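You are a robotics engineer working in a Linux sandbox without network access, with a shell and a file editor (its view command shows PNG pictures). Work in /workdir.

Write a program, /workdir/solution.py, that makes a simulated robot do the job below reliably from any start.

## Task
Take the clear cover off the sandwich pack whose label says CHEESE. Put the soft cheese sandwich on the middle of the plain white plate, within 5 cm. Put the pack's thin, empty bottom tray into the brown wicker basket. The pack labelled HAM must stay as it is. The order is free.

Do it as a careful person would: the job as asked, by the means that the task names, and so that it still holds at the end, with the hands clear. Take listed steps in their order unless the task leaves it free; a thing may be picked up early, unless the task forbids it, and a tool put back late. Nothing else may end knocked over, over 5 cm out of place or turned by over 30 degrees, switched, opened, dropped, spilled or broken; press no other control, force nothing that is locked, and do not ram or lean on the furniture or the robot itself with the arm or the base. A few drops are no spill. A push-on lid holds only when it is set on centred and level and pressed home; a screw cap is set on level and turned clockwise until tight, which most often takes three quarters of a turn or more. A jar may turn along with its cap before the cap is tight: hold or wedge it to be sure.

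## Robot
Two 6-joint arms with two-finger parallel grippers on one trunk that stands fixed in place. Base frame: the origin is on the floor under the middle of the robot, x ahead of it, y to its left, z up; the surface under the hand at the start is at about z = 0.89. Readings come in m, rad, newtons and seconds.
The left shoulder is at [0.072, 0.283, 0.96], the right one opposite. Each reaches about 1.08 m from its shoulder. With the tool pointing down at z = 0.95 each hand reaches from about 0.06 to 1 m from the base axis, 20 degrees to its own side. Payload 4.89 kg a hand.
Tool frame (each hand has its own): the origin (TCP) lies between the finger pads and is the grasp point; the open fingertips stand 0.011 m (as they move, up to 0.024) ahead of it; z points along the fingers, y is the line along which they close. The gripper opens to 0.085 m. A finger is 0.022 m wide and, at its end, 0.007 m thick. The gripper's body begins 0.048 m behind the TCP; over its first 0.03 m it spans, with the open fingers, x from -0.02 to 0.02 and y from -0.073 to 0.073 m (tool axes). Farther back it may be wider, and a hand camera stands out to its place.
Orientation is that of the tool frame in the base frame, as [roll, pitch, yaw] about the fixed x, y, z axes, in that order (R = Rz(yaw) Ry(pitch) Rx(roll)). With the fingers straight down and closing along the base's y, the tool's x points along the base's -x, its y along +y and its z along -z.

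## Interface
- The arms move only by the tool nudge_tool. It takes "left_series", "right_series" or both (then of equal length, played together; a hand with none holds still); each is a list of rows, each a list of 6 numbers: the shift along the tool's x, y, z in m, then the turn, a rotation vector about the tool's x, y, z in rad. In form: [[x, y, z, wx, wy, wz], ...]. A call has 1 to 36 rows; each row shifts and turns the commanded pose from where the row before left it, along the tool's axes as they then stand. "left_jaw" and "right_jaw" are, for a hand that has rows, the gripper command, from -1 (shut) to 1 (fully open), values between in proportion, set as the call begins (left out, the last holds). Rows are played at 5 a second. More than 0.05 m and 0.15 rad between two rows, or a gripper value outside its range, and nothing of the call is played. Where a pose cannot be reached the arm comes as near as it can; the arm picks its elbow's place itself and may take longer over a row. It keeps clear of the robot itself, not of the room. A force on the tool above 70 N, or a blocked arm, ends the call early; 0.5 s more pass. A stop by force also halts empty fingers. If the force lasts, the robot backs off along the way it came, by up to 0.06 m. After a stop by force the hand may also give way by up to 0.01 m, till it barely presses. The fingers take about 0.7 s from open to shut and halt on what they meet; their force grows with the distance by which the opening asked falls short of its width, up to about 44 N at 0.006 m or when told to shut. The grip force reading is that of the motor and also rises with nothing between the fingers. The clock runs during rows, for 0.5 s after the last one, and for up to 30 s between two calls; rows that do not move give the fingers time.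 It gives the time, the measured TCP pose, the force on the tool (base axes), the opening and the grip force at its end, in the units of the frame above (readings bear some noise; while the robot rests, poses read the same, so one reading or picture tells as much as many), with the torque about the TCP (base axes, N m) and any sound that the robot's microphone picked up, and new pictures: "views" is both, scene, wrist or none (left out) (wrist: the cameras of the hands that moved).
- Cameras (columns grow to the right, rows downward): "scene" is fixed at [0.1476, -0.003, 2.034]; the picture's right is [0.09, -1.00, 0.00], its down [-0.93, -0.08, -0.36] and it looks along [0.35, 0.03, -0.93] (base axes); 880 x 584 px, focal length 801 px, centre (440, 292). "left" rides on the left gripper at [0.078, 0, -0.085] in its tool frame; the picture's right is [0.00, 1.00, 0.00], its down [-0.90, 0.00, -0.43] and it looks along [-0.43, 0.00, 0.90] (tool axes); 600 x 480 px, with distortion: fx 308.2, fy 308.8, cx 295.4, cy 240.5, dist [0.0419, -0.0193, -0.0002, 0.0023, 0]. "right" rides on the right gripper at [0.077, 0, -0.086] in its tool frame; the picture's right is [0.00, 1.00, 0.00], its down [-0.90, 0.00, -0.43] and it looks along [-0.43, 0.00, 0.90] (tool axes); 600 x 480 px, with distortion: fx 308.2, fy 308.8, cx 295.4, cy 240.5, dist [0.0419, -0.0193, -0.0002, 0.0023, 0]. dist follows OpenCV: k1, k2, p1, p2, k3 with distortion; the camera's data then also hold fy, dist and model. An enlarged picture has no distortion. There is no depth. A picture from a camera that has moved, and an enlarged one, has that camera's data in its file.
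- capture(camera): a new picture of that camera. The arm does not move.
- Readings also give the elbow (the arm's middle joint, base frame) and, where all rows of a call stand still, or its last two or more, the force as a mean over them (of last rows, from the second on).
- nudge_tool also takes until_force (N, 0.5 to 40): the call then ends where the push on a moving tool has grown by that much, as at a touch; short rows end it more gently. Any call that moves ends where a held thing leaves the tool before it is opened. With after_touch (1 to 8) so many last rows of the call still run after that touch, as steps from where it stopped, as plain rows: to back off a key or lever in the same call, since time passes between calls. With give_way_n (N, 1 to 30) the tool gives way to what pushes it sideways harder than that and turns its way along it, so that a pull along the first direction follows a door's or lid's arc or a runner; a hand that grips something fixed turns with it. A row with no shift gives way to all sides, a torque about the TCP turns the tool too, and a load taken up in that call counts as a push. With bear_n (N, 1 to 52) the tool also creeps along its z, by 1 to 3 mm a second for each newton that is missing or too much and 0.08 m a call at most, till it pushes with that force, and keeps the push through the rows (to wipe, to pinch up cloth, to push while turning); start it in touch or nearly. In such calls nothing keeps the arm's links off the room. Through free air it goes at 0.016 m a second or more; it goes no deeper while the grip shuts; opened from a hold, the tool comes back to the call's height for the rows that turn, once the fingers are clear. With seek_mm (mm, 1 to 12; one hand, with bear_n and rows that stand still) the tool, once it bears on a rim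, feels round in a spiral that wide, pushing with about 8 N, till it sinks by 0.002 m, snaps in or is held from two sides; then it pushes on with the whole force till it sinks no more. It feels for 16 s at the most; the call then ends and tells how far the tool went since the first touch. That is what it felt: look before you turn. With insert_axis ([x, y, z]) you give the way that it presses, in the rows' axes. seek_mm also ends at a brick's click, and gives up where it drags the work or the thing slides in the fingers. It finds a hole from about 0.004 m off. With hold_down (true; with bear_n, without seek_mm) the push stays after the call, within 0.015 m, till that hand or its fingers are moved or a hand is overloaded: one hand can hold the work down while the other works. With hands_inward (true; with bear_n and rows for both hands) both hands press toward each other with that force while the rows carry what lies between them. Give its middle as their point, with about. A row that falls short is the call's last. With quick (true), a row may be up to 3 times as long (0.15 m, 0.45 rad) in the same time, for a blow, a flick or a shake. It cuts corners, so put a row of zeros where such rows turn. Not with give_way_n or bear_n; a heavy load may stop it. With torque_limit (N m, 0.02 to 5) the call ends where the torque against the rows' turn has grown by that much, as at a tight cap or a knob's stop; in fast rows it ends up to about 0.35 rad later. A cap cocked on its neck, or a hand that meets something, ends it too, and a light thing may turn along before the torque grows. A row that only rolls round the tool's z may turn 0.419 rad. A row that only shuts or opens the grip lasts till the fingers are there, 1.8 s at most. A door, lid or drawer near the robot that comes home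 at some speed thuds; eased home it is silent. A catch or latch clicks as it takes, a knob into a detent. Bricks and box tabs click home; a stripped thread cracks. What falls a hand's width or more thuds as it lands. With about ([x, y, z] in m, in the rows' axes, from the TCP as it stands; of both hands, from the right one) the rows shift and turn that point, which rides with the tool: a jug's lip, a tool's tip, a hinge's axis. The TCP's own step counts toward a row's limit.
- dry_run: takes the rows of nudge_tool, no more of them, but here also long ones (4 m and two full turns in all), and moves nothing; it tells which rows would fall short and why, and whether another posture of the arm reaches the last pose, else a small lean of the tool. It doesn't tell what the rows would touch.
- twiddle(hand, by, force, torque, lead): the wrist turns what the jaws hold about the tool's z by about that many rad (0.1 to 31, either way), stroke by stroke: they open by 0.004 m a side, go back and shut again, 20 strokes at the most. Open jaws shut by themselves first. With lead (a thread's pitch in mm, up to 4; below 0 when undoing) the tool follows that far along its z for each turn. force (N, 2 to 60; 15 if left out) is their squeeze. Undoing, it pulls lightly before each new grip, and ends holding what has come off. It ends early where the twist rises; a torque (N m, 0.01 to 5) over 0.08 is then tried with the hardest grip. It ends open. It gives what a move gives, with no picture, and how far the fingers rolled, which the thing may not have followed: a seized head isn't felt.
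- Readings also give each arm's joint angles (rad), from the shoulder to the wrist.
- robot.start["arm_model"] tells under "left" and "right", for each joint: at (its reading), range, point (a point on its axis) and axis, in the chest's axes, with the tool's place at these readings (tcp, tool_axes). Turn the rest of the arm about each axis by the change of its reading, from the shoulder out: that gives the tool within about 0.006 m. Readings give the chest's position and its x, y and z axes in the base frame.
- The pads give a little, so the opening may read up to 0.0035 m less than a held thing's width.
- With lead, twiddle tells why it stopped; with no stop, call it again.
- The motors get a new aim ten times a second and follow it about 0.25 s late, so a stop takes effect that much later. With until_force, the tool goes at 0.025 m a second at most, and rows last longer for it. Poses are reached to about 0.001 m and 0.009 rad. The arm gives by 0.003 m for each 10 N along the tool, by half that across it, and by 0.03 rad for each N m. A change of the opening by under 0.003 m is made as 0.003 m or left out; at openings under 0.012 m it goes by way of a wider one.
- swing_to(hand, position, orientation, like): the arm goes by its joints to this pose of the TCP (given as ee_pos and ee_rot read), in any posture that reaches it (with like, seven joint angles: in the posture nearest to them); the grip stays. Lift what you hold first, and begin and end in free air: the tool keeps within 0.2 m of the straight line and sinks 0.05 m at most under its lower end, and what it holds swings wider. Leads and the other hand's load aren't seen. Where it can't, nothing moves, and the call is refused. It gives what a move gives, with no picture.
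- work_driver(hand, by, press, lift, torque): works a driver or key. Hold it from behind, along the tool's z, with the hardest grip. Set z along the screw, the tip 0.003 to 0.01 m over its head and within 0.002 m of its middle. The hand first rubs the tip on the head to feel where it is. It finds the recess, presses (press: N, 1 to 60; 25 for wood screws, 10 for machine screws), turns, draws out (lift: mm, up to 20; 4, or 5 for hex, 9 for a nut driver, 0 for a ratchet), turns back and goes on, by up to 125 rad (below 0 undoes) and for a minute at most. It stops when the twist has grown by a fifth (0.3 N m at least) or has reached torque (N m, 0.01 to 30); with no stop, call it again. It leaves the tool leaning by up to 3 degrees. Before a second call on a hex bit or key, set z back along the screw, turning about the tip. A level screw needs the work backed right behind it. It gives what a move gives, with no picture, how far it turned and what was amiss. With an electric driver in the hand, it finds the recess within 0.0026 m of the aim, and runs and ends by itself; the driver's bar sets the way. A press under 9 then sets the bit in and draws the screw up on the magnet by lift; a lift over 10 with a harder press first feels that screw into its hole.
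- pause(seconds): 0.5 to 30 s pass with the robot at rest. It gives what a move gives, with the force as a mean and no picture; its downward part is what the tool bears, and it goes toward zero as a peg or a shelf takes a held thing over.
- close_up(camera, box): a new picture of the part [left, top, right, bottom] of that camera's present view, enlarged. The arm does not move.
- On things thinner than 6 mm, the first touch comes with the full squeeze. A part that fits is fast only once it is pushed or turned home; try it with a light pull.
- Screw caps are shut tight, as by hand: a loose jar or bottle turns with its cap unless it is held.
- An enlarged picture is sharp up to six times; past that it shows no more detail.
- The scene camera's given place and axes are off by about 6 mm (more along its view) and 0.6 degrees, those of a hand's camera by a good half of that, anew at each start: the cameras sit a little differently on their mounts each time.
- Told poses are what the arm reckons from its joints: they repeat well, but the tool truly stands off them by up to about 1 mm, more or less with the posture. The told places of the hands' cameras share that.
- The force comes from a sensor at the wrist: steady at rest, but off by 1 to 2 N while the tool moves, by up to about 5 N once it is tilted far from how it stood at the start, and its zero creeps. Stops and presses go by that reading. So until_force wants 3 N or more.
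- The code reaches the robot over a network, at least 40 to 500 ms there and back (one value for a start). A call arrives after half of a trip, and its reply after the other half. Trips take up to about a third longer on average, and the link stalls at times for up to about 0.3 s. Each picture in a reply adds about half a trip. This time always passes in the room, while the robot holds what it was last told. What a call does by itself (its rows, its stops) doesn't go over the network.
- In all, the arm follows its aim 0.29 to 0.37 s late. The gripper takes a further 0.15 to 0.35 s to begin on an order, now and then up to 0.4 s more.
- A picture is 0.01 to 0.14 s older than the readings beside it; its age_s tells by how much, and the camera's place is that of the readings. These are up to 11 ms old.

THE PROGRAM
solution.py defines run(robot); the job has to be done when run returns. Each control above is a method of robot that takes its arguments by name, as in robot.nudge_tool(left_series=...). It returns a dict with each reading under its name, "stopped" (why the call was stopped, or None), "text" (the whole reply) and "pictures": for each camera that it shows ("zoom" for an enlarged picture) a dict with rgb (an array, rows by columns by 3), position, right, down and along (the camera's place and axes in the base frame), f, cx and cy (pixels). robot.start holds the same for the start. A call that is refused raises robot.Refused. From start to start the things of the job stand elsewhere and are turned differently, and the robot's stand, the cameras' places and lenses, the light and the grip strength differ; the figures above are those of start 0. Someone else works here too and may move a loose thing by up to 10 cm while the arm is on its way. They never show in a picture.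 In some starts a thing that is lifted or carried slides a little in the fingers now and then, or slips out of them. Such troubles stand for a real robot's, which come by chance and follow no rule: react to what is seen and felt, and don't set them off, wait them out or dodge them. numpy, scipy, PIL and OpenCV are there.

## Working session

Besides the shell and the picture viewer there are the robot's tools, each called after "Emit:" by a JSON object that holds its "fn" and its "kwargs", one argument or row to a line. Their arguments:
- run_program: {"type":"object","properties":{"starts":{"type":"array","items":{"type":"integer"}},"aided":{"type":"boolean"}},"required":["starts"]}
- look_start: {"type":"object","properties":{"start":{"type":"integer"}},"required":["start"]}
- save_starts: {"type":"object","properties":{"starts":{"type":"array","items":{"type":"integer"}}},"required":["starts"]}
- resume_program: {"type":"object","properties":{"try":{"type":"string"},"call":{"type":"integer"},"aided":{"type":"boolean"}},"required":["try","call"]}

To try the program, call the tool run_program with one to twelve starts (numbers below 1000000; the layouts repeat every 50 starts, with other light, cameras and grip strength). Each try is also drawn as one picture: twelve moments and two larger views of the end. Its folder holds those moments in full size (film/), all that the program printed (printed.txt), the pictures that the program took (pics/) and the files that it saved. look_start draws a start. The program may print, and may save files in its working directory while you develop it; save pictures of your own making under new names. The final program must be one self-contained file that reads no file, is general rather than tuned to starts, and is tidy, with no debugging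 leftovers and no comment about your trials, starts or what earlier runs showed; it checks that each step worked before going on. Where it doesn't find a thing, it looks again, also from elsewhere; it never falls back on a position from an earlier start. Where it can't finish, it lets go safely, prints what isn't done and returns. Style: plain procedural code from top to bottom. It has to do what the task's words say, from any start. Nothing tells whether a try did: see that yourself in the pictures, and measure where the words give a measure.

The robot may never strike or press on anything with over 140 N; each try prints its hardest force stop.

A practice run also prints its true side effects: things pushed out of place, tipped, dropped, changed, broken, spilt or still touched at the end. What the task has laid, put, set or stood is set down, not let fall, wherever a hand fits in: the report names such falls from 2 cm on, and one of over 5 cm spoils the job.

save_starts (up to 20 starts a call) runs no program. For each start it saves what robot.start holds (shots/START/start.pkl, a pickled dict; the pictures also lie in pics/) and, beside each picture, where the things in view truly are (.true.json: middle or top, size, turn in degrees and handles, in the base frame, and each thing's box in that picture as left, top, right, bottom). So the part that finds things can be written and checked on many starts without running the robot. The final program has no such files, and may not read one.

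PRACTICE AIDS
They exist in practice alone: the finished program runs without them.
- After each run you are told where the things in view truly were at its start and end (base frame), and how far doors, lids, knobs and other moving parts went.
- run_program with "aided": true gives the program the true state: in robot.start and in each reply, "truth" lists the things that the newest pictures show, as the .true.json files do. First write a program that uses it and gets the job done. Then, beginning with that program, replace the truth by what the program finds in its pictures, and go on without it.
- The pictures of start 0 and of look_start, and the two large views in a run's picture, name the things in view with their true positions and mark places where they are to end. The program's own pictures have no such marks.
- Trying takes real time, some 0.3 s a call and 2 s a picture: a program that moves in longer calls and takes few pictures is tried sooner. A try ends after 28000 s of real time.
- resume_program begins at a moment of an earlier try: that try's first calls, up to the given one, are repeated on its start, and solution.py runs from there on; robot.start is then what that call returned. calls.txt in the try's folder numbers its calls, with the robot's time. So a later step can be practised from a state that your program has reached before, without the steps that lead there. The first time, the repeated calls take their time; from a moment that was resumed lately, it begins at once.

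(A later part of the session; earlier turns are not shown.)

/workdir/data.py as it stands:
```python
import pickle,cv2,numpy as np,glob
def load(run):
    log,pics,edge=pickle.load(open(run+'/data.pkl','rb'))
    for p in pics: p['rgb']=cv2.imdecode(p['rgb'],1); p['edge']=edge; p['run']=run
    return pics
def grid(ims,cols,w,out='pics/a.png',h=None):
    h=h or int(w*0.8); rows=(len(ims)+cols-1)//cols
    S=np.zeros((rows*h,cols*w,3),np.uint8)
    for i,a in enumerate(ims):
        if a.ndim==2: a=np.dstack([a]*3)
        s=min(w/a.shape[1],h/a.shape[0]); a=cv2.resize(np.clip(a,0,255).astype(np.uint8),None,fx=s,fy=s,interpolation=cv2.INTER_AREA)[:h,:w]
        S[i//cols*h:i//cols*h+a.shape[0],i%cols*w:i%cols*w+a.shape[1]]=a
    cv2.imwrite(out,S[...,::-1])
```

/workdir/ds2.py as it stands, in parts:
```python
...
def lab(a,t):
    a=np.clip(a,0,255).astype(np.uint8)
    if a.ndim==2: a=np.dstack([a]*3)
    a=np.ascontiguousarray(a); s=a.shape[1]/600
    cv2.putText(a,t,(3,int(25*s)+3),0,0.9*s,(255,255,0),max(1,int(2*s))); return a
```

Emit:
{"fn": "run_program", "kwargs": {
  "starts": [1200,1205,1210,1213,1218,1220,1225,1228,1232,1237,1241,1246]
}}

```text
start 1200: the program ran to its end; ended at 221 s after 80 calls; force stops 0; side effects: none; picture: runs/060_start1200/film.png
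truly, at the start (base frame, m): sandwich pack middle [0.57, -0.05, 0.894], turned -90.0 degrees; cheese sandwich middle [0.569, -0.05, 0.915]; side plate middle [0.449, 0.275, 0.9], turned 121.0 degrees; wicker basket middle [0.713, -0.303, 0.939], turned -22.0 degrees; sandwich pack cover middle [0.706, 0.535, 0.939], turned -96.0 degrees; sandwich pack cover middle [0.566, -0.05, 0.939], turned -90.0 degrees; ham sandwich middle [0.71, 0.535, 0.916]; sandwich pack middle [0.71, 0.535, 0.894], turned -96.0 degrees
truly, at the end (base frame, m): sandwich pack middle [0.712, -0.305, 0.9], turned -113.0 degrees; cheese sandwich middle [0.453, 0.276, 0.918]; side plate middle [0.449, 0.275, 0.9], turned 121.0 degrees; wicker basket middle [0.713, -0.303, 0.939], turned -22.0 degrees; fork middle [0.527, -0.691, 0.907], turned -37.0 degrees; fork middle [0.509, -0.715, 0.903], turned -34.0 degrees; spotted plate middle [0.5, -0.75, 0.899], turned -90.0 degrees; sandwich pack cover middle [0.706, 0.535, 0.939], turned -96.0 degrees; ham sandwich middle [0.71, 0.535, 0.916]; microwave door middle [0.675, -0.752, 1.043], turned to 0.0 degrees (shut 0.0, open 98.0); mug middle [0.67, 0.665, 0.937], turned -140.0 degrees; sandwich pack middle [0.71, 0.535, 0.894], turned -96.0 degrees
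truly, parts that move: microwave door turns from 0 (shut) to 98 (open) degrees: 0 at the start, 0 to 0 on the way, 0 at the end; top drawer slides from 0 (shut) to 380 (open) mm: 0 at the start, 0 to 0 on the way, 0 at the end
The job is done.

start 1205: the program ran to its end; ended at 214 s after 87 calls; force stops 0; side effects: none; picture: runs/060_start1205/film.png
truly, at the start (base frame, m): sandwich pack middle [0.67, -0.1, 0.894], turned -90.0 degrees; cheese sandwich middle [0.669, -0.1, 0.915]; side plate middle [0.694, 0.113, 0.9], turned -29.0 degrees; wicker basket middle [0.687, -0.413, 0.939], turned -159.0 degrees; sandwich pack cover middle [0.666, -0.1, 0.939], turned -90.0 degrees
truly, at the end (base frame, m): sandwich pack middle [0.688, -0.411, 0.9], turned -69.0 degrees; cheese sandwich middle [0.698, 0.112, 0.918]; side plate middle [0.694, 0.113, 0.9], turned -29.0 degrees; wicker basket middle [0.687, -0.413, 0.939], turned -159.0 degrees; fork middle [0.627, -0.741, 0.907], turned -37.0 degrees; fork middle [0.609, -0.765, 0.903], turned -34.0 degrees
truly, parts that move: microwave door turns from 0 (shut) to 98 (open) degrees: 0 at the start, 0 to 0 on the way, 0 at the end
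The job is done.

start 1210: the program ran to its end; ended at 217 s after 80 calls; force stops 0; side effects: none; picture: runs/060_start1210/film.png
truly, at the start (base frame, m): sandwich pack middle [0.62, -0.15, 0.894], turned -90.0 degrees; cheese sandwich middle [0.619, -0.15, 0.915]; side plate middle [0.72, 0.157, 0.9], turned -68.0 degrees; wicker basket middle [0.737, -0.435, 0.939], turned 65.0 degrees
truly, at the end (base frame, m): sandwich pack middle [0.738, -0.431, 0.9], turned 156.0 degrees; cheese sandwich middle [0.724, 0.156, 0.918]; side plate middle [0.72, 0.157, 0.9], turned -68.0 degrees; wicker basket middle [0.737, -0.435, 0.939], turned 65.0 degrees; mug middle [0.72, 0.565, 0.937], turned -140.0 degrees; sandwich pack cover middle [0.756, 0.435, 0.939], turned -96.0 degrees; fork middle [0.577, -0.791, 0.907], turned -37.0 degrees; ham sandwich middle [0.76, 0.435, 0.916]
truly, parts that move: microwave door turns from 0 (shut) to 98 (open) degrees: 0 at the start, 0 to 0 on the way, 0 at the end
The job is done.

start 1213: the program ran to its end; ended at 212 s after 79 calls; force stops 0; side effects: none; picture: runs/060_start1213/film.png
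truly, at the start (base frame, m): sandwich pack middle [0.62, -0.15, 0.894], turned -90.0 degrees; cheese sandwich middle [0.619, -0.151, 0.915]; side plate middle [0.813, 0.1, 0.9], turned -11.0 degrees; wicker basket middle [0.852, -0.431, 0.939], turned 97.0 degrees; sandwich pack cover middle [0.616, -0.15, 0.939], turned -90.0 degrees
truly, at the end (base frame, m): sandwich pack middle [0.853, -0.433, 0.9], turned -174.0 degrees; cheese sandwich middle [0.814, 0.099, 0.918]; side plate middle [0.813, 0.1, 0.9], turned -11.0 degrees; wicker basket middle [0.852, -0.431, 0.939], turned 97.0 degrees; mug middle [0.72, 0.565, 0.937], turned -140.0 degrees; sandwich pack cover middle [0.756, 0.435, 0.939], turned -96.0 degrees; fork middle [0.577, -0.791, 0.907], turned -37.0 degrees; ham sandwich middle [0.76, 0.435, 0.916]
truly, parts that move: microwave door turns from 0 (shut) to 98 (open) degrees: 0 at the start, 0 to 0 on the way, 0 at the end
The job is done.

start 1218: the program ran to its end; ended at 196 s after 80 calls; force stops 0; side effects: none; picture: runs/060_start1218/film.png
truly, at the start (base frame, m): sandwich pack middle [0.67, -0.1, 0.894], turned -90.0 degrees; cheese sandwich middle [0.669, -0.1, 0.915]; side plate middle [0.737, 0.156, 0.9], turned 153.0 degrees; wicker basket middle [0.943, -0.362, 0.939], turned 125.0 degrees; sandwich pack cover middle [0.666, -0.1, 0.939], turned -90.0 degrees
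truly, at the end (base frame, m): sandwich pack middle [0.946, -0.366, 0.9], turned -144.0 degrees; cheese sandwich middle [0.739, 0.157, 0.918]; side plate middle [0.737, 0.156, 0.9], turned 153.0 degrees; wicker basket middle [0.943, -0.362, 0.939], turned 125.0 degrees; fork middle [0.627, -0.741, 0.907], turned -37.0 degrees; fork middle [0.609, -0.765, 0.903], turned -34.0 degrees
The job is done.

start 1220: the program ran to its end; ended at 205 s after 77 calls; force stops 0; side effects: none; picture: runs/060_start1220/film.png
truly, at the start (base frame, m): sandwich pack middle [0.57, -0.15, 0.894], turned -90.0 degrees; cheese sandwich middle [0.569, -0.151, 0.915]; side plate middle [0.743, 0.15, 0.9], turned 104.0 degrees; wicker basket middle [0.637, -0.483, 0.939], turned -86.0 degrees; sandwich pack cover middle [0.566, -0.15, 0.939], turned -90.0 degrees
truly, at the end (base frame, m): sandwich pack middle [0.633, -0.483, 0.9], turned -177.0 degrees; cheese sandwich middle [0.745, 0.148, 0.918]; side plate middle [0.743, 0.15, 0.9], turned 104.0 degrees; wicker basket middle [0.637, -0.483, 0.939], turned -86.0 degrees; mug middle [0.67, 0.565, 0.937], turned -140.0 degrees; sandwich pack cover middle [0.706, 0.435, 0.939], turned -96.0 degrees; ham sandwich middle [0.71, 0.435, 0.916]; fork middle [0.527, -0.791, 0.907], turned -37.0 degrees; sandwich pack middle [0.71, 0.435, 0.894], turned -96.0 degrees; fork middle [0.508, -0.815, 0.903], turned -34.0 degrees; sandwich pack cover middle [0.574, -0.152, 0.93], turned -90.0 degrees
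truly, parts that move: microwave door turns from 0 (shut) to 98 (open) degrees: 0 at the start, 0 to 0 on the way, 0 at the end
The job is done.

start 1225: the program ran to its end; ended at 206 s after 76 calls; force stops 0; side effects: none; picture: runs/060_start1225/film.png
truly, at the start (base frame, m): sandwich pack middle [0.67, -0.1, 0.894], turned -90.0 degrees; cheese sandwich middle [0.669, -0.101, 0.915]; side plate middle [0.689, 0.154, 0.9], turned -14.0 degrees; wicker basket middle [0.861, -0.413, 0.939], turned -106.0 degrees
truly, at the end (base frame, m): sandwich pack middle [0.864, -0.408, 0.9], turned 179.0 degrees; cheese sandwich middle [0.692, 0.155, 0.918]; side plate middle [0.689, 0.154, 0.9], turned -14.0 degrees; wicker basket middle [0.861, -0.413, 0.939], turned -106.0 degrees; fork middle [0.627, -0.741, 0.907], turned -37.0 degrees; fork middle [0.608, -0.765, 0.903], turned -34.0 degrees
truly, parts that move: microwave door turns from 0 (shut) to 98 (open) degrees: 0 at the start, 0 to 0 on the way, 0 at the end
The job is done.

start 1228: the program ran to its end; ended at 191 s after 82 calls; force stops 0; side effects: none; picture: runs/060_start1228/film.png
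truly, at the start (base frame, m): sandwich pack middle [0.62, -0.1, 0.894], turned -90.0 degrees; cheese sandwich middle [0.619, -0.101, 0.915]; side plate middle [0.636, 0.173, 0.9], turned 120.0 degrees; wicker basket middle [0.808, -0.44, 0.939], turned 9.0 degrees; sandwich pack cover middle [0.616, -0.1, 0.939], turned -90.0 degrees
truly, at the end (base frame, m): sandwich pack middle [0.808, -0.441, 0.9], turned -80.0 degrees; cheese sandwich middle [0.639, 0.173, 0.918]; side plate middle [0.636, 0.173, 0.9], turned 120.0 degrees; wicker basket middle [0.808, -0.44, 0.939], turned 9.0 degrees; fork middle [0.577, -0.741, 0.907], turned -37.0 degrees; fork middle [0.558, -0.765, 0.903], turned -34.0 degrees; mug middle [0.72, 0.615, 0.937], turned -140.0 degrees; sandwich pack cover middle [0.756, 0.485, 0.939], turned -96.0 degrees; spotted plate middle [0.55, -0.8, 0.899], turned -90.0 degrees; ham sandwich middle [0.76, 0.485, 0.916]
truly, parts that move: microwave door turns from 0 (shut) to 98 (open) degrees: 0 at the start, 0 to 0 on the way, 0 at the end
The job is done.

start 1232: the program ran to its end; ended at 182 s after 79 calls; force stops 0; side effects: none; picture: runs/060_start1232/film.png
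truly, at the start (base frame, m): sandwich pack middle [0.57, -0.1, 0.894], turned -90.0 degrees; cheese sandwich middle [0.569, -0.101, 0.915]; side plate middle [0.474, 0.114, 0.9], turned -36.0 degrees; wicker basket middle [0.615, -0.445, 0.939], turned 157.0 degrees; sandwich pack cover middle [0.566, -0.1, 0.939], turned -90.0 degrees; sandwich pack cover middle [0.706, 0.485, 0.939], turned -96.0 degrees; ham sandwich middle [0.71, 0.485, 0.916]
truly, at the end (base frame, m): sandwich pack middle [0.614, -0.444, 0.9], turned -114.0 degrees; cheese sandwich middle [0.476, 0.112, 0.918]; side plate middle [0.474, 0.114, 0.9], turned -36.0 degrees; wicker basket middle [0.615, -0.445, 0.939], turned 157.0 degrees; fork middle [0.527, -0.741, 0.907], turned -37.0 degrees; sandwich pack cover middle [0.706, 0.485, 0.939], turned -96.0 degrees; mug middle [0.67, 0.615, 0.937], turned -140.0 degrees; fork middle [0.508, -0.765, 0.903], turned -34.0 degrees; ham sandwich middle [0.71, 0.485, 0.916]; sandwich pack middle [0.71, 0.485, 0.894], turned -96.0 degrees; spotted plate middle [0.5, -0.8, 0.899], turned -90.0 degrees; microwave door middle [0.675, -0.802, 1.043], turned to 0.0 degrees (shut 0.0, open 98.0)
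truly, parts that move: microwave door turns from 0 (shut) to 98 (open) degrees: 0 at the start, 0 to 0 on the way, 0 at the end
The job is done.

start 1237: the program ran to its end; ended at 190 s after 80 calls; force stops 0; side effects: none; picture: runs/060_start1237/film.png
truly, at the start (base frame, m): sandwich pack middle [0.67, -0.1, 0.894], turned -90.0 degrees; cheese sandwich middle [0.669, -0.1, 0.915]; side plate middle [0.564, 0.346, 0.9], turned 68.0 degrees; wicker basket middle [0.781, -0.442, 0.939], turned -3.0 degrees; sandwich pack cover middle [0.666, -0.1, 0.939], turned -90.0 degrees
truly, at the end (base frame, m): sandwich pack middle [0.78, -0.442, 0.9], turned -93.0 degrees; cheese sandwich middle [0.567, 0.344, 0.918]; side plate middle [0.564, 0.346, 0.9], turned 68.0 degrees; wicker basket middle [0.781, -0.442, 0.939], turned -3.0 degrees; fork middle [0.627, -0.741, 0.907], turned -37.0 degrees; fork middle [0.609, -0.765, 0.903], turned -34.0 degrees
truly, parts that move: microwave door turns from 0 (shut) to 98 (open) degrees: 0 at the start, 0 to 0 on the way, 0 at the end; top drawer slides from 0 (shut) to 380 (open) mm: 0 at the start, 0 to 0 on the way, 0 at the end
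The job is done.

start 1241: the program ran to its end; ended at 206 s after 79 calls; force stops 0; side effects: none; picture: runs/060_start1241/film.png
truly, at the start (base frame, m): sandwich pack middle [0.62, -0.1, 0.894], turned -90.0 degrees; cheese sandwich middle [0.619, -0.101, 0.915]; side plate middle [0.793, 0.18, 0.9], turned -55.0 degrees; wicker basket middle [0.639, -0.383, 0.939], turned -39.0 degrees; sandwich pack cover middle [0.616, -0.1, 0.939], turned -90.0 degrees
truly, at the end (base frame, m): sandwich pack middle [0.639, -0.384, 0.9], turned -128.0 degrees; cheese sandwich middle [0.796, 0.18, 0.918]; side plate middle [0.793, 0.18, 0.9], turned -55.0 degrees; wicker basket middle [0.639, -0.383, 0.939], turned -39.0 degrees; fork middle [0.577, -0.741, 0.907], turned -37.0 degrees; fork middle [0.558, -0.765, 0.903], turned -34.0 degrees; mug middle [0.72, 0.615, 0.937], turned -140.0 degrees; sandwich pack cover middle [0.756, 0.485, 0.939], turned -96.0 degrees; spotted plate middle [0.55, -0.8, 0.899], turned -90.0 degrees; ham sandwich middle [0.76, 0.485, 0.916]
truly, parts that move: microwave door turns from 0 (shut) to 98 (open) degrees: 0 at the start, 0 to 0 on the way, 0 at the end
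The job is done.

start 1246: the program ran to its end; ended at 188 s after 79 calls; force stops 0; side effects: none; picture: runs/060_start1246/film.png
truly, at the start (base frame, m): sandwich pack middle [0.62, -0.1, 0.894], turned -90.0 degrees; cheese sandwich middle [0.619, -0.101, 0.915]; side plate middle [0.641, 0.129, 0.9], turned -115.0 degrees; wicker basket middle [0.887, -0.399, 0.939], turned -163.0 degrees; sandwich pack cover middle [0.616, -0.1, 0.939], turned -90.0 degrees
truly, at the end (base frame, m): sandwich pack middle [0.887, -0.399, 0.9], turned -75.0 degrees; cheese sandwich middle [0.645, 0.128, 0.918]; side plate middle [0.641, 0.129, 0.9], turned -115.0 degrees; wicker basket middle [0.887, -0.399, 0.939], turned -163.0 degrees; fork middle [0.577, -0.741, 0.907], turned -37.0 degrees; fork middle [0.558, -0.765, 0.903], turned -34.0 degrees; mug middle [0.72, 0.615, 0.937], turned -140.0 degrees; sandwich pack cover middle [0.756, 0.485, 0.939], turned -96.0 degrees; spotted plate middle [0.55, -0.8, 0.899], turned -90.0 degrees; ham sandwich middle [0.76, 0.485, 0.916]
The job is done.
```

```bash
cd /workdir; cat > t30.py <<'E'
import sys,glob,json
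from ds2 import *
from PIL import Image
ends=[];hands=[]
for r in sorted(glob.glob(f'runs/{sys.argv[1]}_*')):
    ends.append(lab(np.array(Image.open(sorted(glob.glob(r+'/film/*.png'))[-1]).convert('RGB').resize((448,280))),r[14:]))
    f=sorted(glob.glob(r+'/pics/*_right.png'))[-3:]
    hands.append(np.hstack([lab(np.array(Image.open(x).convert('RGB')),r[14:]+' '+x[-13:-10])[::3,::3] for x in f]))
    T=[float(l.split()[1]) for l in open(r+'/calls.txt')]
    print(r[14:],len(T),np.diff(T)[-10:].round(1))
while len(ends)<12: ends.append(ends[0]*0); hands.append(hands[0]*0)
Image.fromarray(np.vstack([np.hstack(ends[i:i+4]) for i in (0,4,8)])).save('/tmp/a.png')
Image.fromarray(np.vstack([np.hstack(hands[i:i+3]) for i in (0,3,6,9)])).save('/tmp/b.png')
E
python3 t30.py 060
```

```text
1200 80 [2.5 5.5 2.4 5.7 1.7 2.3 1.5 1.9 1.8 2.9]
1205 87 [2.5 5.2 1.9 5.4 1.4 2.1 1.5 1.6 1.3 2.3]
1210 80 [1.8 6.9 2.  5.7 1.4 2.1 1.5 5.9 1.4 2.7]
1213 79 [1.8 5.8 2.  5.3 1.4 2.1 1.4 1.7 1.4 3.4]
1218 80 [2.2 6.1 1.7 5.2 1.1 1.9 1.3 1.5 1.2 3.7]
1220 77 [2.2 6.1 1.9 5.7 1.5 2.1 1.5 1.6 1.4 3.1]
1225 76 [3.7 1.8 7.2 1.9 1.9 1.1 1.6 1.8 1.5 3.9]
1228 82 [2.  5.8 1.7 5.4 1.4 1.9 1.1 1.5 1.1 2.7]
1232 79 [2.2 4.9 1.8 5.5 1.3 1.9 1.1 1.5 1.1 1.9]
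1237 80 [2.3 5.1 1.8 5.5 1.3 1.9 1.3 1.6 1.1 2.8]
1241 79 [2.5 4.8 2.  5.5 1.5 2.1 1.5 1.7 1.4 2.3]
1246 79 [2.1 6.3 1.7 5.1 1.3 1.9 1.2 1.5 1.2 3.2]
```

View /tmp/a.png

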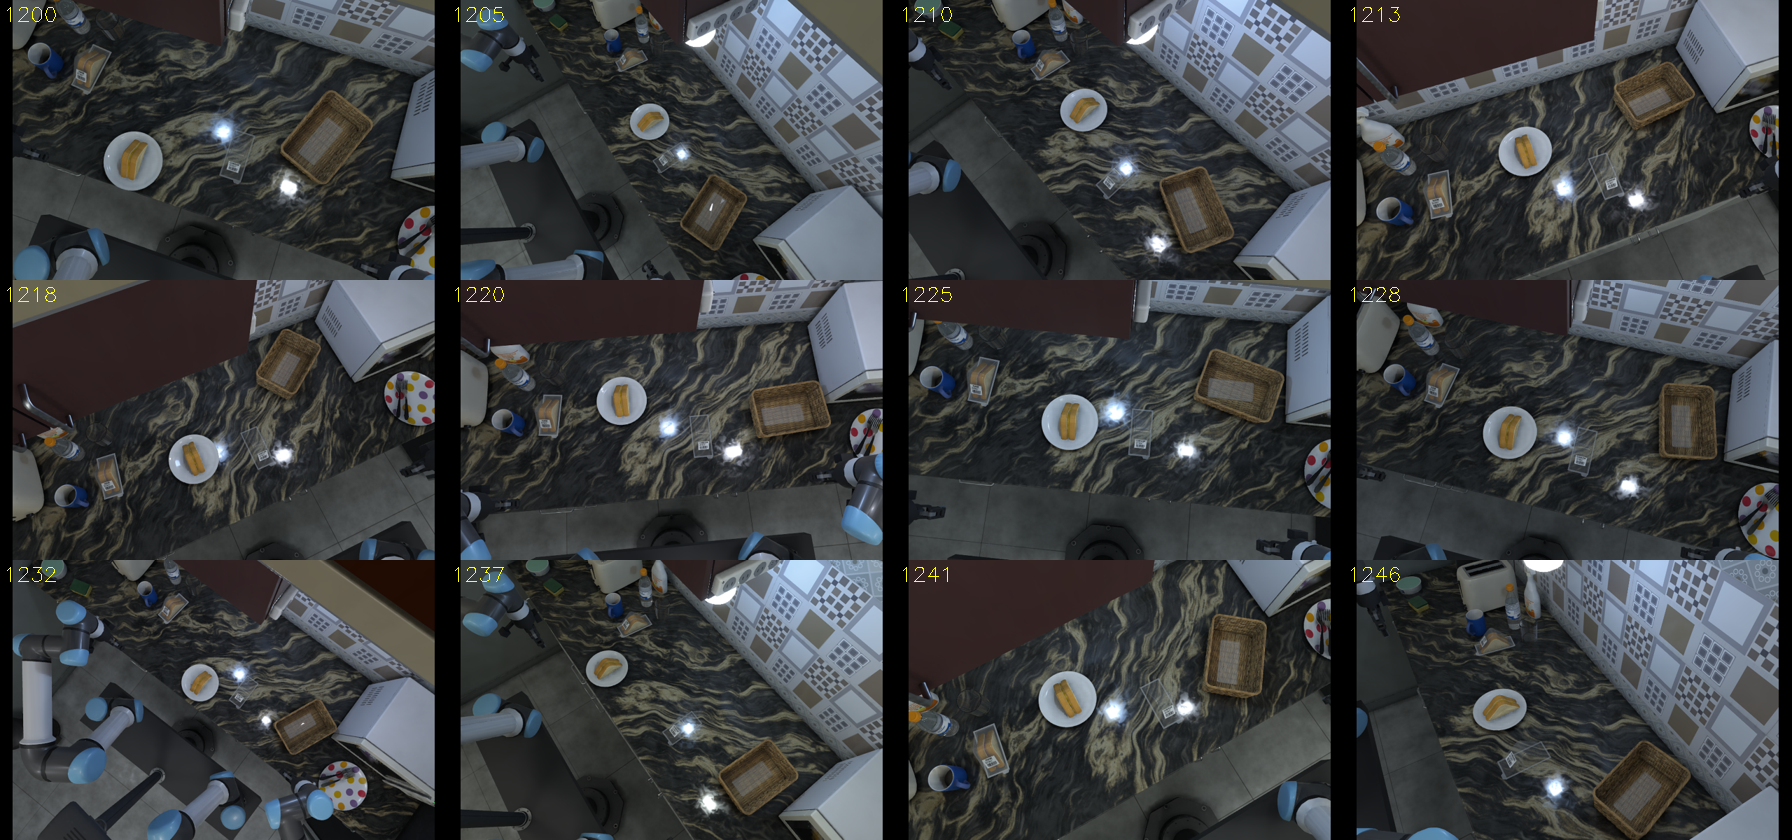

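View /tmp/b.png

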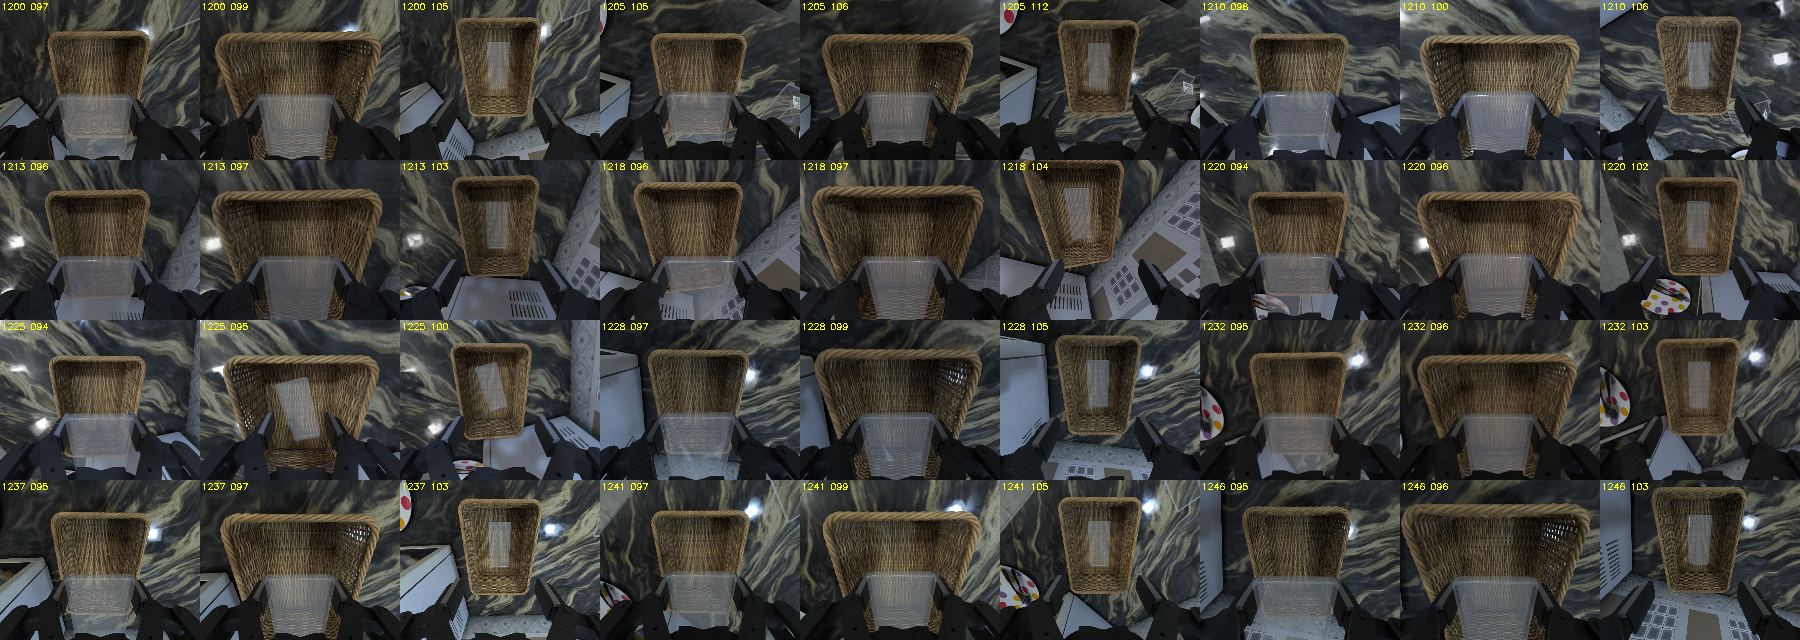

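```bash
cd /workdir && md5sum solution.py prog.py prog_v060.py && wc -l solution.py && cat solution.py | head -330
```

```text
915542f6f93c2131ba9a840036c28dfc  solution.py
915542f6f93c2131ba9a840036c28dfc  prog.py
915542f6f93c2131ba9a840036c28dfc  prog_v060.py
1033 solution.py
"""Opens the CHEESE pack, puts the sandwich on the white plate and the empty tray into the wicker basket.

The cover is snapped onto a tray that is too flat to be held from above. So the pack is first set with one end
over the counter's edge, where the right hand takes the tray from the front while the left lifts the cover off.

A pose of a thing is (x, y, yaw in degrees, lift above where it would stand on the counter).
"""
from types import SimpleNamespace

import cv2
import numpy as np
from scipy.optimize import differential_evolution, minimize
from scipy.spatial.transform import Rotation

TOP = 0.89             # height of the counter
CLEAR = TOP + 0.15     # from this height on, a hand passes over the things of the job
OVER_RIM = TOP + 0.21  # at this height, even a tray that droops in the fingers passes over the basket's rim
OPEN = 0.085
OVERHANG = 0.048       # how far the tray's end sticks out over the edge while the cover is taken off
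SHOULDER = {'left': np.array([0.06, 0.42, 0.96]), 'right': np.array([0.06, -0.42, 0.96])}
REST = {'left': (0.38, 0.48, 0), 'right': (0.38, -0.48, 0)}
OTHER = {'left': 'right', 'right': 'left'}
LOOKOUTS = {'left': [(0.50, 0.15, 0), (0.50, 0.35, 0), (0.45, 0.0, -20), (0.58, 0.20, 0)],
            'right': [(0.50, -0.15, 0), (0.55, -0.35, 0), (0.42, -0.05, 20), (0.62, -0.20, 0)]}
LEVEL_POSTURE = [0.56, -0.24, 0.0, 2.13, 0.32, -1.87, 0.0]
DOWN_POSTURE = [0.4, 0.0, 0.0, 1.5, 1.5, 1.57, 0.4]
MIDDLE = np.array([0.64, -0.02])
SWING_POINT = np.array([0.45, -0.12, 1.15])


# ------------------------------------------------------------------ shapes

def heading(yaw):
    return np.array([np.cos(np.radians(yaw)), np.sin(np.radians(yaw))])


def nearest_yaw(yaw, to=0.0):
    """Of the two opposite headings of a line, the one nearer to the given heading."""
    return (yaw - to + 90) % 180 - 90 + to


def apart(a, b):
    return float(np.hypot(a[0] - b[0], a[1] - b[1]))


def same_pose(a, b, shift=0.004, turn=3):
    return apart(a, b) < shift and abs(nearest_yaw(a[2] - b[2])) < turn


def ahead(at, distance):
    return at + np.r_[heading(at[2]) * distance, 0, 0]


def place(points, at):
    """Points of a thing's own frame, in the base frame."""
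    c, s = heading(at[2])
    out = np.array(points, float)
    out[..., :2] = out[..., :2] @ np.array([[c, s], [-s, c]]) + np.asarray(at[:2])
    out[..., 2:] += at[3]
    return out


def box_outline(length, width, corner, z, tab=0):
    """Rows of x, y, z and the inward normal along the sides of a level rectangle, but for where a pull tab may be."""
    rows = []
    for side in (-1, 1):
        rows += [(x, side * width / 2, z, 0, -side) for x in np.linspace(-1, 1, 18) * (length / 2 - corner)]
        rows += [(side * length / 2, y, z, -side, 0) for y in np.linspace(side, -side, 12)[tab:] * (width / 2 - corner)]
    return np.array(rows)


def round_outline(radius, z):
    rays = np.array([heading(angle) for angle in range(0, 360, 6)])
    return np.c_[rays * radius, np.full(len(rays), z), -rays]


# Each kind of thing: its footprint (half length, half width, rounding), the hand's height for looking at it,
# the picture layer that its outline shows in, and for those that are picked up, the grip's height and width.
COVER = SimpleNamespace(name='cover', size=(0.088, 0.038, 0), view=TOP + 0.18, grip=TOP + 0.053, width=0.066,
                        outline=box_outline(0.168, 0.076, 0.003, TOP + 0.001, tab=4), layer='pale', step=0.002,
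                        contrast=0.15, good=0.68)
TRAY = SimpleNamespace(name='tray', size=(0.081, 0.035, 0), view=TOP + 0.16, grip=TOP + 0.0175, width=0.070,
                       outline=box_outline(0.162, 0.070, 0.008, TOP + 0.008), layer='pale', step=0.002,
                       contrast=0.12, good=0.72)
BASKET = SimpleNamespace(name='basket', size=(0.110, 0.069, 0.025), view=TOP + 0.26,
                         outline=box_outline(0.270, 0.188, 0.025, TOP + 0.091), layer='warm', step=0.003,
                         contrast=0.15, good=0.78)
PLATE = SimpleNamespace(name='plate', size=(0, 0, 0.1), view=TOP + 0.20, outline=round_outline(0.099, TOP + 0.019),
                        layer='light', step=0.003, contrast=0.3, good=0.62)
SANDWICH = SimpleNamespace(name='sandwich', size=(0.063, 0.026, 0), view=TOP + 0.16, grip=TOP + 0.035, good=0.78)
BREAD = [(side * x, z) for side in (-1, 1) for x, z in ((0.063, 0.0), (0.063, 0.006), (0.008, 0.056))]
STANDING = np.array([(x, y, TOP + z) for x, z in BREAD for y in (-0.0245, 0.0245)])
HAND = [complex(x, y) for x in (-0.02, 0.02) for y in (-0.073, 0, 0.073)]    # the open hand, seen from above
FLANGE = np.array([point for side in (-1, 1) for share in np.linspace(-1, 1, 15)    # the band round the cover's foot
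                   for point in ((0.0815 * share, 0.0355 * side, 0), (0.0815 * side, 0.0355 * share, 0))])
TRAY_HEIGHT = 0.009
PLATE_FLOOR = 0.0115
BASKET_FLOOR = 0.007


# ------------------------------------------------------------------ pictures

def camera_axes(pic):
    return np.array([pic['right'], pic['down'], pic['along']], float).T


def picture(job, camera, reply):
    """A camera's picture with its colour cast and mounting offset taken out, and the layers that things show in."""
    pic = reply['pictures'][camera]
    logs = np.log(cv2.GaussianBlur(pic['rgb'].astype(np.float32), (0, 0), 0.8) + 6)
    red, green, blue = np.moveaxis(logs, 2, 0)
    if camera not in job.cast:
        job.cast[camera] = [float(np.percentile(colour - blue, 30)) for colour in (red, green)]
    warm, yellow = red - blue - job.cast[camera][0], green - blue - job.cast[camera][1]
    return dict(pic, position=pic['position'] + camera_axes(pic) @ job.mount[camera],
                gap=job.now.get(camera + '_finger_gap'), light=green, warm=warm,
                brown=np.minimum(warm, 2.2 * yellow), pale=blue - 1.2 * warm)


def project(pic, points):
    """Pixels of base-frame points, and whether each is in view and not behind the fingers."""
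    rel = (np.asarray(points, float) - pic['position']) @ camera_axes(pic)
    depth = np.maximum(rel[..., 2], 1e-3)
    x, y = rel[..., 0] / depth, rel[..., 1] / depth
    seen = depth > 0.01
    if pic['gap'] is not None:
        between = (np.abs(x) < pic['gap'] / 0.25 - 0.035) & (y < 0.62)
        beside = (np.abs(x) > pic['gap'] / 0.25 + 0.04 + 1.1 * y) & (y < 0.36)
        seen &= (y < 0.11) | between | beside
    if 'dist' in pic:
        k1, k2, p1, p2, k3 = pic['dist']
        r = np.minimum(x * x + y * y, 2.5)
        gain = 1 + r * (k1 + r * (k2 + r * k3))
        x, y = (x * gain + 2 * p1 * x * y + p2 * (r + 2 * x * x),
                y * gain + 2 * p2 * x * y + p1 * (r + 2 * y * y))
    u, v = pic['cx'] + pic['f'] * x, pic['cy'] + pic.get('fy', pic['f']) * y
    rows, cols = pic['rgb'].shape[:2]
    seen &= (u > 2) & (u < cols - 3) & (v > 2) & (v < rows - 3)
    return np.stack([u, v], -1).astype(np.float32), seen


def sample(pic, layer, points):
    """A layer's values at a table of base-frame points, and which of them are in view."""
    pixels, seen = project(pic, points)
    return cv2.remap(pic[layer], pixels, None, cv2.INTER_LINEAR, borderMode=cv2.BORDER_REPLICATE), seen


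def level_grid(centre, z, cells, step):
    """A square table of points at height z; rows run along x, columns along y."""
    ticks = np.arange(-cells, cells + 1) * step
    x, y = np.meshgrid(centre[0] + ticks, centre[1] + ticks, indexing='ij')
    return np.dstack([x, y, np.full_like(x, z)])


def settle(cost, start, scale):
    """The numbers near start with the least cost; scale is the size of a first step in each."""
    n = len(start)
    found = minimize(lambda change: cost(start + change * scale) + 0.02 * change @ change, np.zeros(n),
                     method='Nelder-Mead',
                     options=dict(initial_simplex=np.r_[np.zeros((1, n)), np.eye(n)], xatol=0.03, fatol=0.01))
    return start + found.x * scale


def across_outline(pic, kind, at, depths):
    """The kind's layer at these depths inside each point of its outline, and which points are in view."""
    inward = np.c_[kind.outline[:, 3:], np.zeros(len(kind.outline))]
    values, seen = sample(pic, kind.layer, place([kind.outline[:, :3] + depth * inward for depth in depths], at))
    return values, seen.all(0)


def rises(pic, kind, at):
    """How much the kind's layer rises across each seen point of its outline (1: a clear edge)."""
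    values, seen = across_outline(pic, kind, at, kind.step * np.array([1.2, 0.6, -0.6, -1.2]))
    return (values[:2] - values[2:]).mean(0)[seen] / kind.contrast


def misfit(pic, kind, at):
    return -np.tanh(rises(pic, kind, at) / 3).sum()


def fit_outline(pic, kind, guess):
    """The pose near the guess that fits best, how well the seen part fits (up to 1), and the share that is seen."""
    at = settle(lambda at: misfit(pic, kind, at), np.array(guess, float),
                np.array([kind.step, kind.step, 0 if kind is PLATE else 1, 2 * kind.step]))
    rise = rises(pic, kind, at)
    return at, np.tanh(rise).sum() / max(len(rise), 1), len(rise) / len(kind.outline)


def rough_outline(pic, kind, centre, reach, coarse, skip):
    """Of every heading and every place within reach of the centre, the one where edges follow the outline best."""
    step = kind.step * coarse
    near = int(reach / step)
    far = near + int(np.hypot(*kind.outline[:, :2].T).max() / step) + 2
    grid = level_grid(centre, kind.outline[0, 2] + centre[3], far, step)
    image, seen = sample(pic, kind.layer, grid)
    if skip is not None:
        seen &= distance_to(COVER, skip, grid) > 0.004
    gx, gy = np.gradient(cv2.GaussianBlur(image, (0, 0), 1.0))
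    scale = seen / np.sqrt(gx * gx + gy * gy + (0.2 * kind.contrast) ** 2)
    gx, gy = gx * scale, gy * scale
    best, guess = -np.inf, None
    for yaw in [0] if kind is PLATE else range(-90, 90, 3):
        cells = np.rint(place(kind.outline[:, :2], (0, 0, yaw, 0)) / step).astype(int) + far - near
        total = np.zeros((2 * near + 1, 2 * near + 1), np.float32)
        for (i, j), (nx, ny) in zip(cells, place(kind.outline[:, 3:], (0, 0, yaw, 0)).tolist()):
            window = np.s_[i:i + 2 * near + 1, j:j + 2 * near + 1]
            match = gx[window] * nx + gy[window] * ny
            total += match * match * match
        if total.max() > best:
            cell = np.array(np.unravel_index(total.argmax(), total.shape))
            best, guess = total.max(), np.r_[centre[:2] + (cell - near) * step, yaw, centre[3]]
    return guess


def scan_outline(pic, kind, centre, reach, coarse=1.0, skip=None):
    """Like fit_outline, for a thing that is only known to be within reach of the centre and at about its height."""
    starts = [rough_outline(pic, kind, centre + (0, 0, 0, lift), reach, coarse, skip) for lift in (0, -0.009, 0.009)]
    return min((fit_outline(pic, kind, start) for start in starts), key=lambda found: misfit(pic, kind, found[0]))


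def brown_patches(pic, grid, level):
    """The brown or orange patches on a level grid, as masks, and which of its points are in view."""
    brown, seen = sample(pic, 'brown', grid)
    mask = ((cv2.GaussianBlur(brown, (0, 0), 1.0) > level) & seen).astype(np.uint8)
    mask = cv2.morphologyEx(mask, cv2.MORPH_OPEN, np.ones((3, 3), np.uint8))
    count, labels = cv2.connectedComponents(cv2.morphologyEx(mask, cv2.MORPH_CLOSE, np.ones((5, 5), np.uint8)))
    return [labels == k for k in range(1, count)], seen


def fit_sandwich(pic, centre, reach):
    """The pose at which a sandwich covers an orange patch best, and their overlap (up to 1)."""
    step, z, eye = 0.0015, TOP + 0.03, pic['position']
    grid = level_grid(centre, z, int((reach + 0.08) / step), step)
    patches, seen = brown_patches(pic, grid, 0.5)

    def overlap(at, patch):
        rays = place(STANDING, np.r_[at, centre[3]]) - eye
        shadow = (eye[:2] + rays[:, :2] * (z - eye[2]) / rays[:, 2:] - grid[0, 0, :2]) / step
        hull = cv2.convexHull(np.int32(shadow[:, ::-1] * 16))
        mask = (cv2.fillConvexPoly(np.zeros(patch.shape, np.uint8), hull, 1, shift=4) > 0) & seen
        hidden = max(0.7 * cv2.contourArea(hull) / 16 ** 2 - np.count_nonzero(mask), 0)
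        return np.count_nonzero(mask & patch) / (np.count_nonzero(mask | patch) + hidden)

    found = [(centre, 0.0)]
    for patch in patches:
        if 0.002 < patch.sum() * step ** 2 < 0.02:
            starts = [np.r_[grid[patch][:, :2].mean(0), yaw] for yaw in range(-90, 90, 10)] + [centre[:3]]
            at = settle(lambda at: -100 * overlap(at, patch), max(starts, key=lambda at: overlap(at, patch)),
                        np.array([0.004, 0.004, 4]))
            found.append((np.r_[at, centre[3]], overlap(at, patch)))
    return max(found, key=lambda fit: fit[1] - apart(fit[0], centre))


def has_flange(pic, at):
    """Whether the outline at this pose is the cover's whitish band rather than the tray's evenly clear face."""
    values, seen = across_outline(pic, TRAY, at, (0.001, 0.002, 0.003, 0.008, 0.010))
    return seen.any() and np.median((values[:3].max(0) - values[3:].mean(0))[seen]) > 0.3


def is_plain(pic, at):
    """Whether the plate at this pose has one colour all round, but for what the sandwich may hide."""
    warm, seen = across_outline(pic, SimpleNamespace(outline=PLATE.outline, layer='warm'), at, (0.009, 0.016, 0.024))
    return seen.any() and np.mean(np.abs(warm[:, seen] - np.median(warm[:, seen])) < 0.12) > 0.69


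def spot(pic, kind, centre, reach, coarse=1.0):
    """The pose of the thing of this kind within reach of the centre, or None."""
    if kind is SANDWICH:
        at, fit = fit_sandwich(pic, centre, reach)
        return at if fit > kind.good else None
    at, fit, seen = scan_outline(pic, kind, centre, reach, coarse)
    if kind is TRAY and has_flange(pic, at):
        at, fit, seen = scan_outline(pic, kind, centre, reach, coarse, skip=at)
    if fit < kind.good or seen < 0.35 or abs(at[3] - centre[3]) > 0.035 or (kind is PLATE and not is_plain(pic, at)):
        return None
    return at


def fit_loose_cover(pic, pack):
    """The middle and turn of the flange of a cover that lies on the open pack at any slant, and how well it fits."""
    band = np.minimum(cv2.morphologyEx(pic['pale'], cv2.MORPH_TOPHAT, np.ones((13, 13))), 0.5)
    pic = dict(pic, band=cv2.GaussianBlur(band, (0, 0), 1.5) + cv2.GaussianBlur(band, (0, 0), 5))

    def flanges(poses):
        points = FLANGE @ Rotation.from_euler('xyz', poses[3:].T, degrees=True).as_matrix().transpose(0, 2, 1)
        return points + np.c_[poses[:2].T, poses[2] - points[..., 2].min(1)][:, None]

    def cost(poses):
        values, seen = sample(pic, 'band', flanges(poses))
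        return -np.where(seen, values, 0.25).mean(1)

    def search(x):
        bounds = [(x - 0.03, x + 0.03), (pack[1] - 0.07, pack[1] + 0.07), (TOP, TOP + 0.012),
                  (-45, 45), (-10, 35), (-25, 25)]
        return differential_evolution(cost, bounds, strategy='rand1bin', maxiter=200, popsize=50, tol=0, seed=0,
                                      mutation=(0.3, 0.8), recombination=0.9, polish=False, updating='deferred',
                                      vectorized=True)

    best = min((search(pack[0] + shift) for shift in (0.01, 0.055, 0.1, 0.145)), key=lambda found: found.fun)
    return flanges(best.x[:, None])[0].mean(0), Rotation.from_euler('xyz', best.x[3:], degrees=True), -best.fun


def sightings(pic, kind, centre, reach):
    """Rough poses near the centre at which a picture from afar may show a thing of this kind, the nearest first."""
    lift = TRAY_HEIGHT if kind is COVER else 0.0
    centre = np.r_[centre[:2], 0, lift]
    found = []
    if kind in (BASKET, SANDWICH, COVER):
        step = 0.004
        grid = level_grid(centre, TOP + 0.05, int((reach + 0.15) / step), step)
        least, most = (0.012, 0.08) if kind is BASKET else (0.0006, 0.012)
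        found = [np.r_[grid[patch][:, :2].mean(0), 0, lift] for patch in brown_patches(pic, grid, 0.42)[0]
                 if least < patch.sum() * step ** 2 < most]
    if kind is COVER:
        fits = [scan_outline(pic, kind, at, 0.07, coarse=1.5) for at in found]
        found = [at for at, fit, seen in fits if fit * seen > 0.55]
    if kind in (PLATE, TRAY, COVER):
        found.append(spot(pic, kind, centre, reach, coarse=2 if kind is PLATE else 1.25))
    found = [np.r_[at[:3], lift] for at in found if at is not None and apart(at, centre) < reach and 0.3 < at[0] < 1.05]
    return sorted(found, key=lambda at: apart(at, centre))


def read_label(pic, at):
    """The word that heads the label of the pack at this pose, or None."""
    step = 0.0004
    down, across = np.meshgrid(np.arange(0.025, 0.075, step), np.arange(0.03, -0.03, -step), indexing='ij')
    slope = np.dstack([-0.70 * down, across, TOP + 0.080 - 0.71 * down])
    ends = [sample(pic, 'rgb', place(slope, at + (0, 0, turn, 0)))[0][..., 2] for turn in (0, 180)]
    scores = {None: 0.68}
    for word, width in (('CHEESE', 84), ('HAM', 52)):
```

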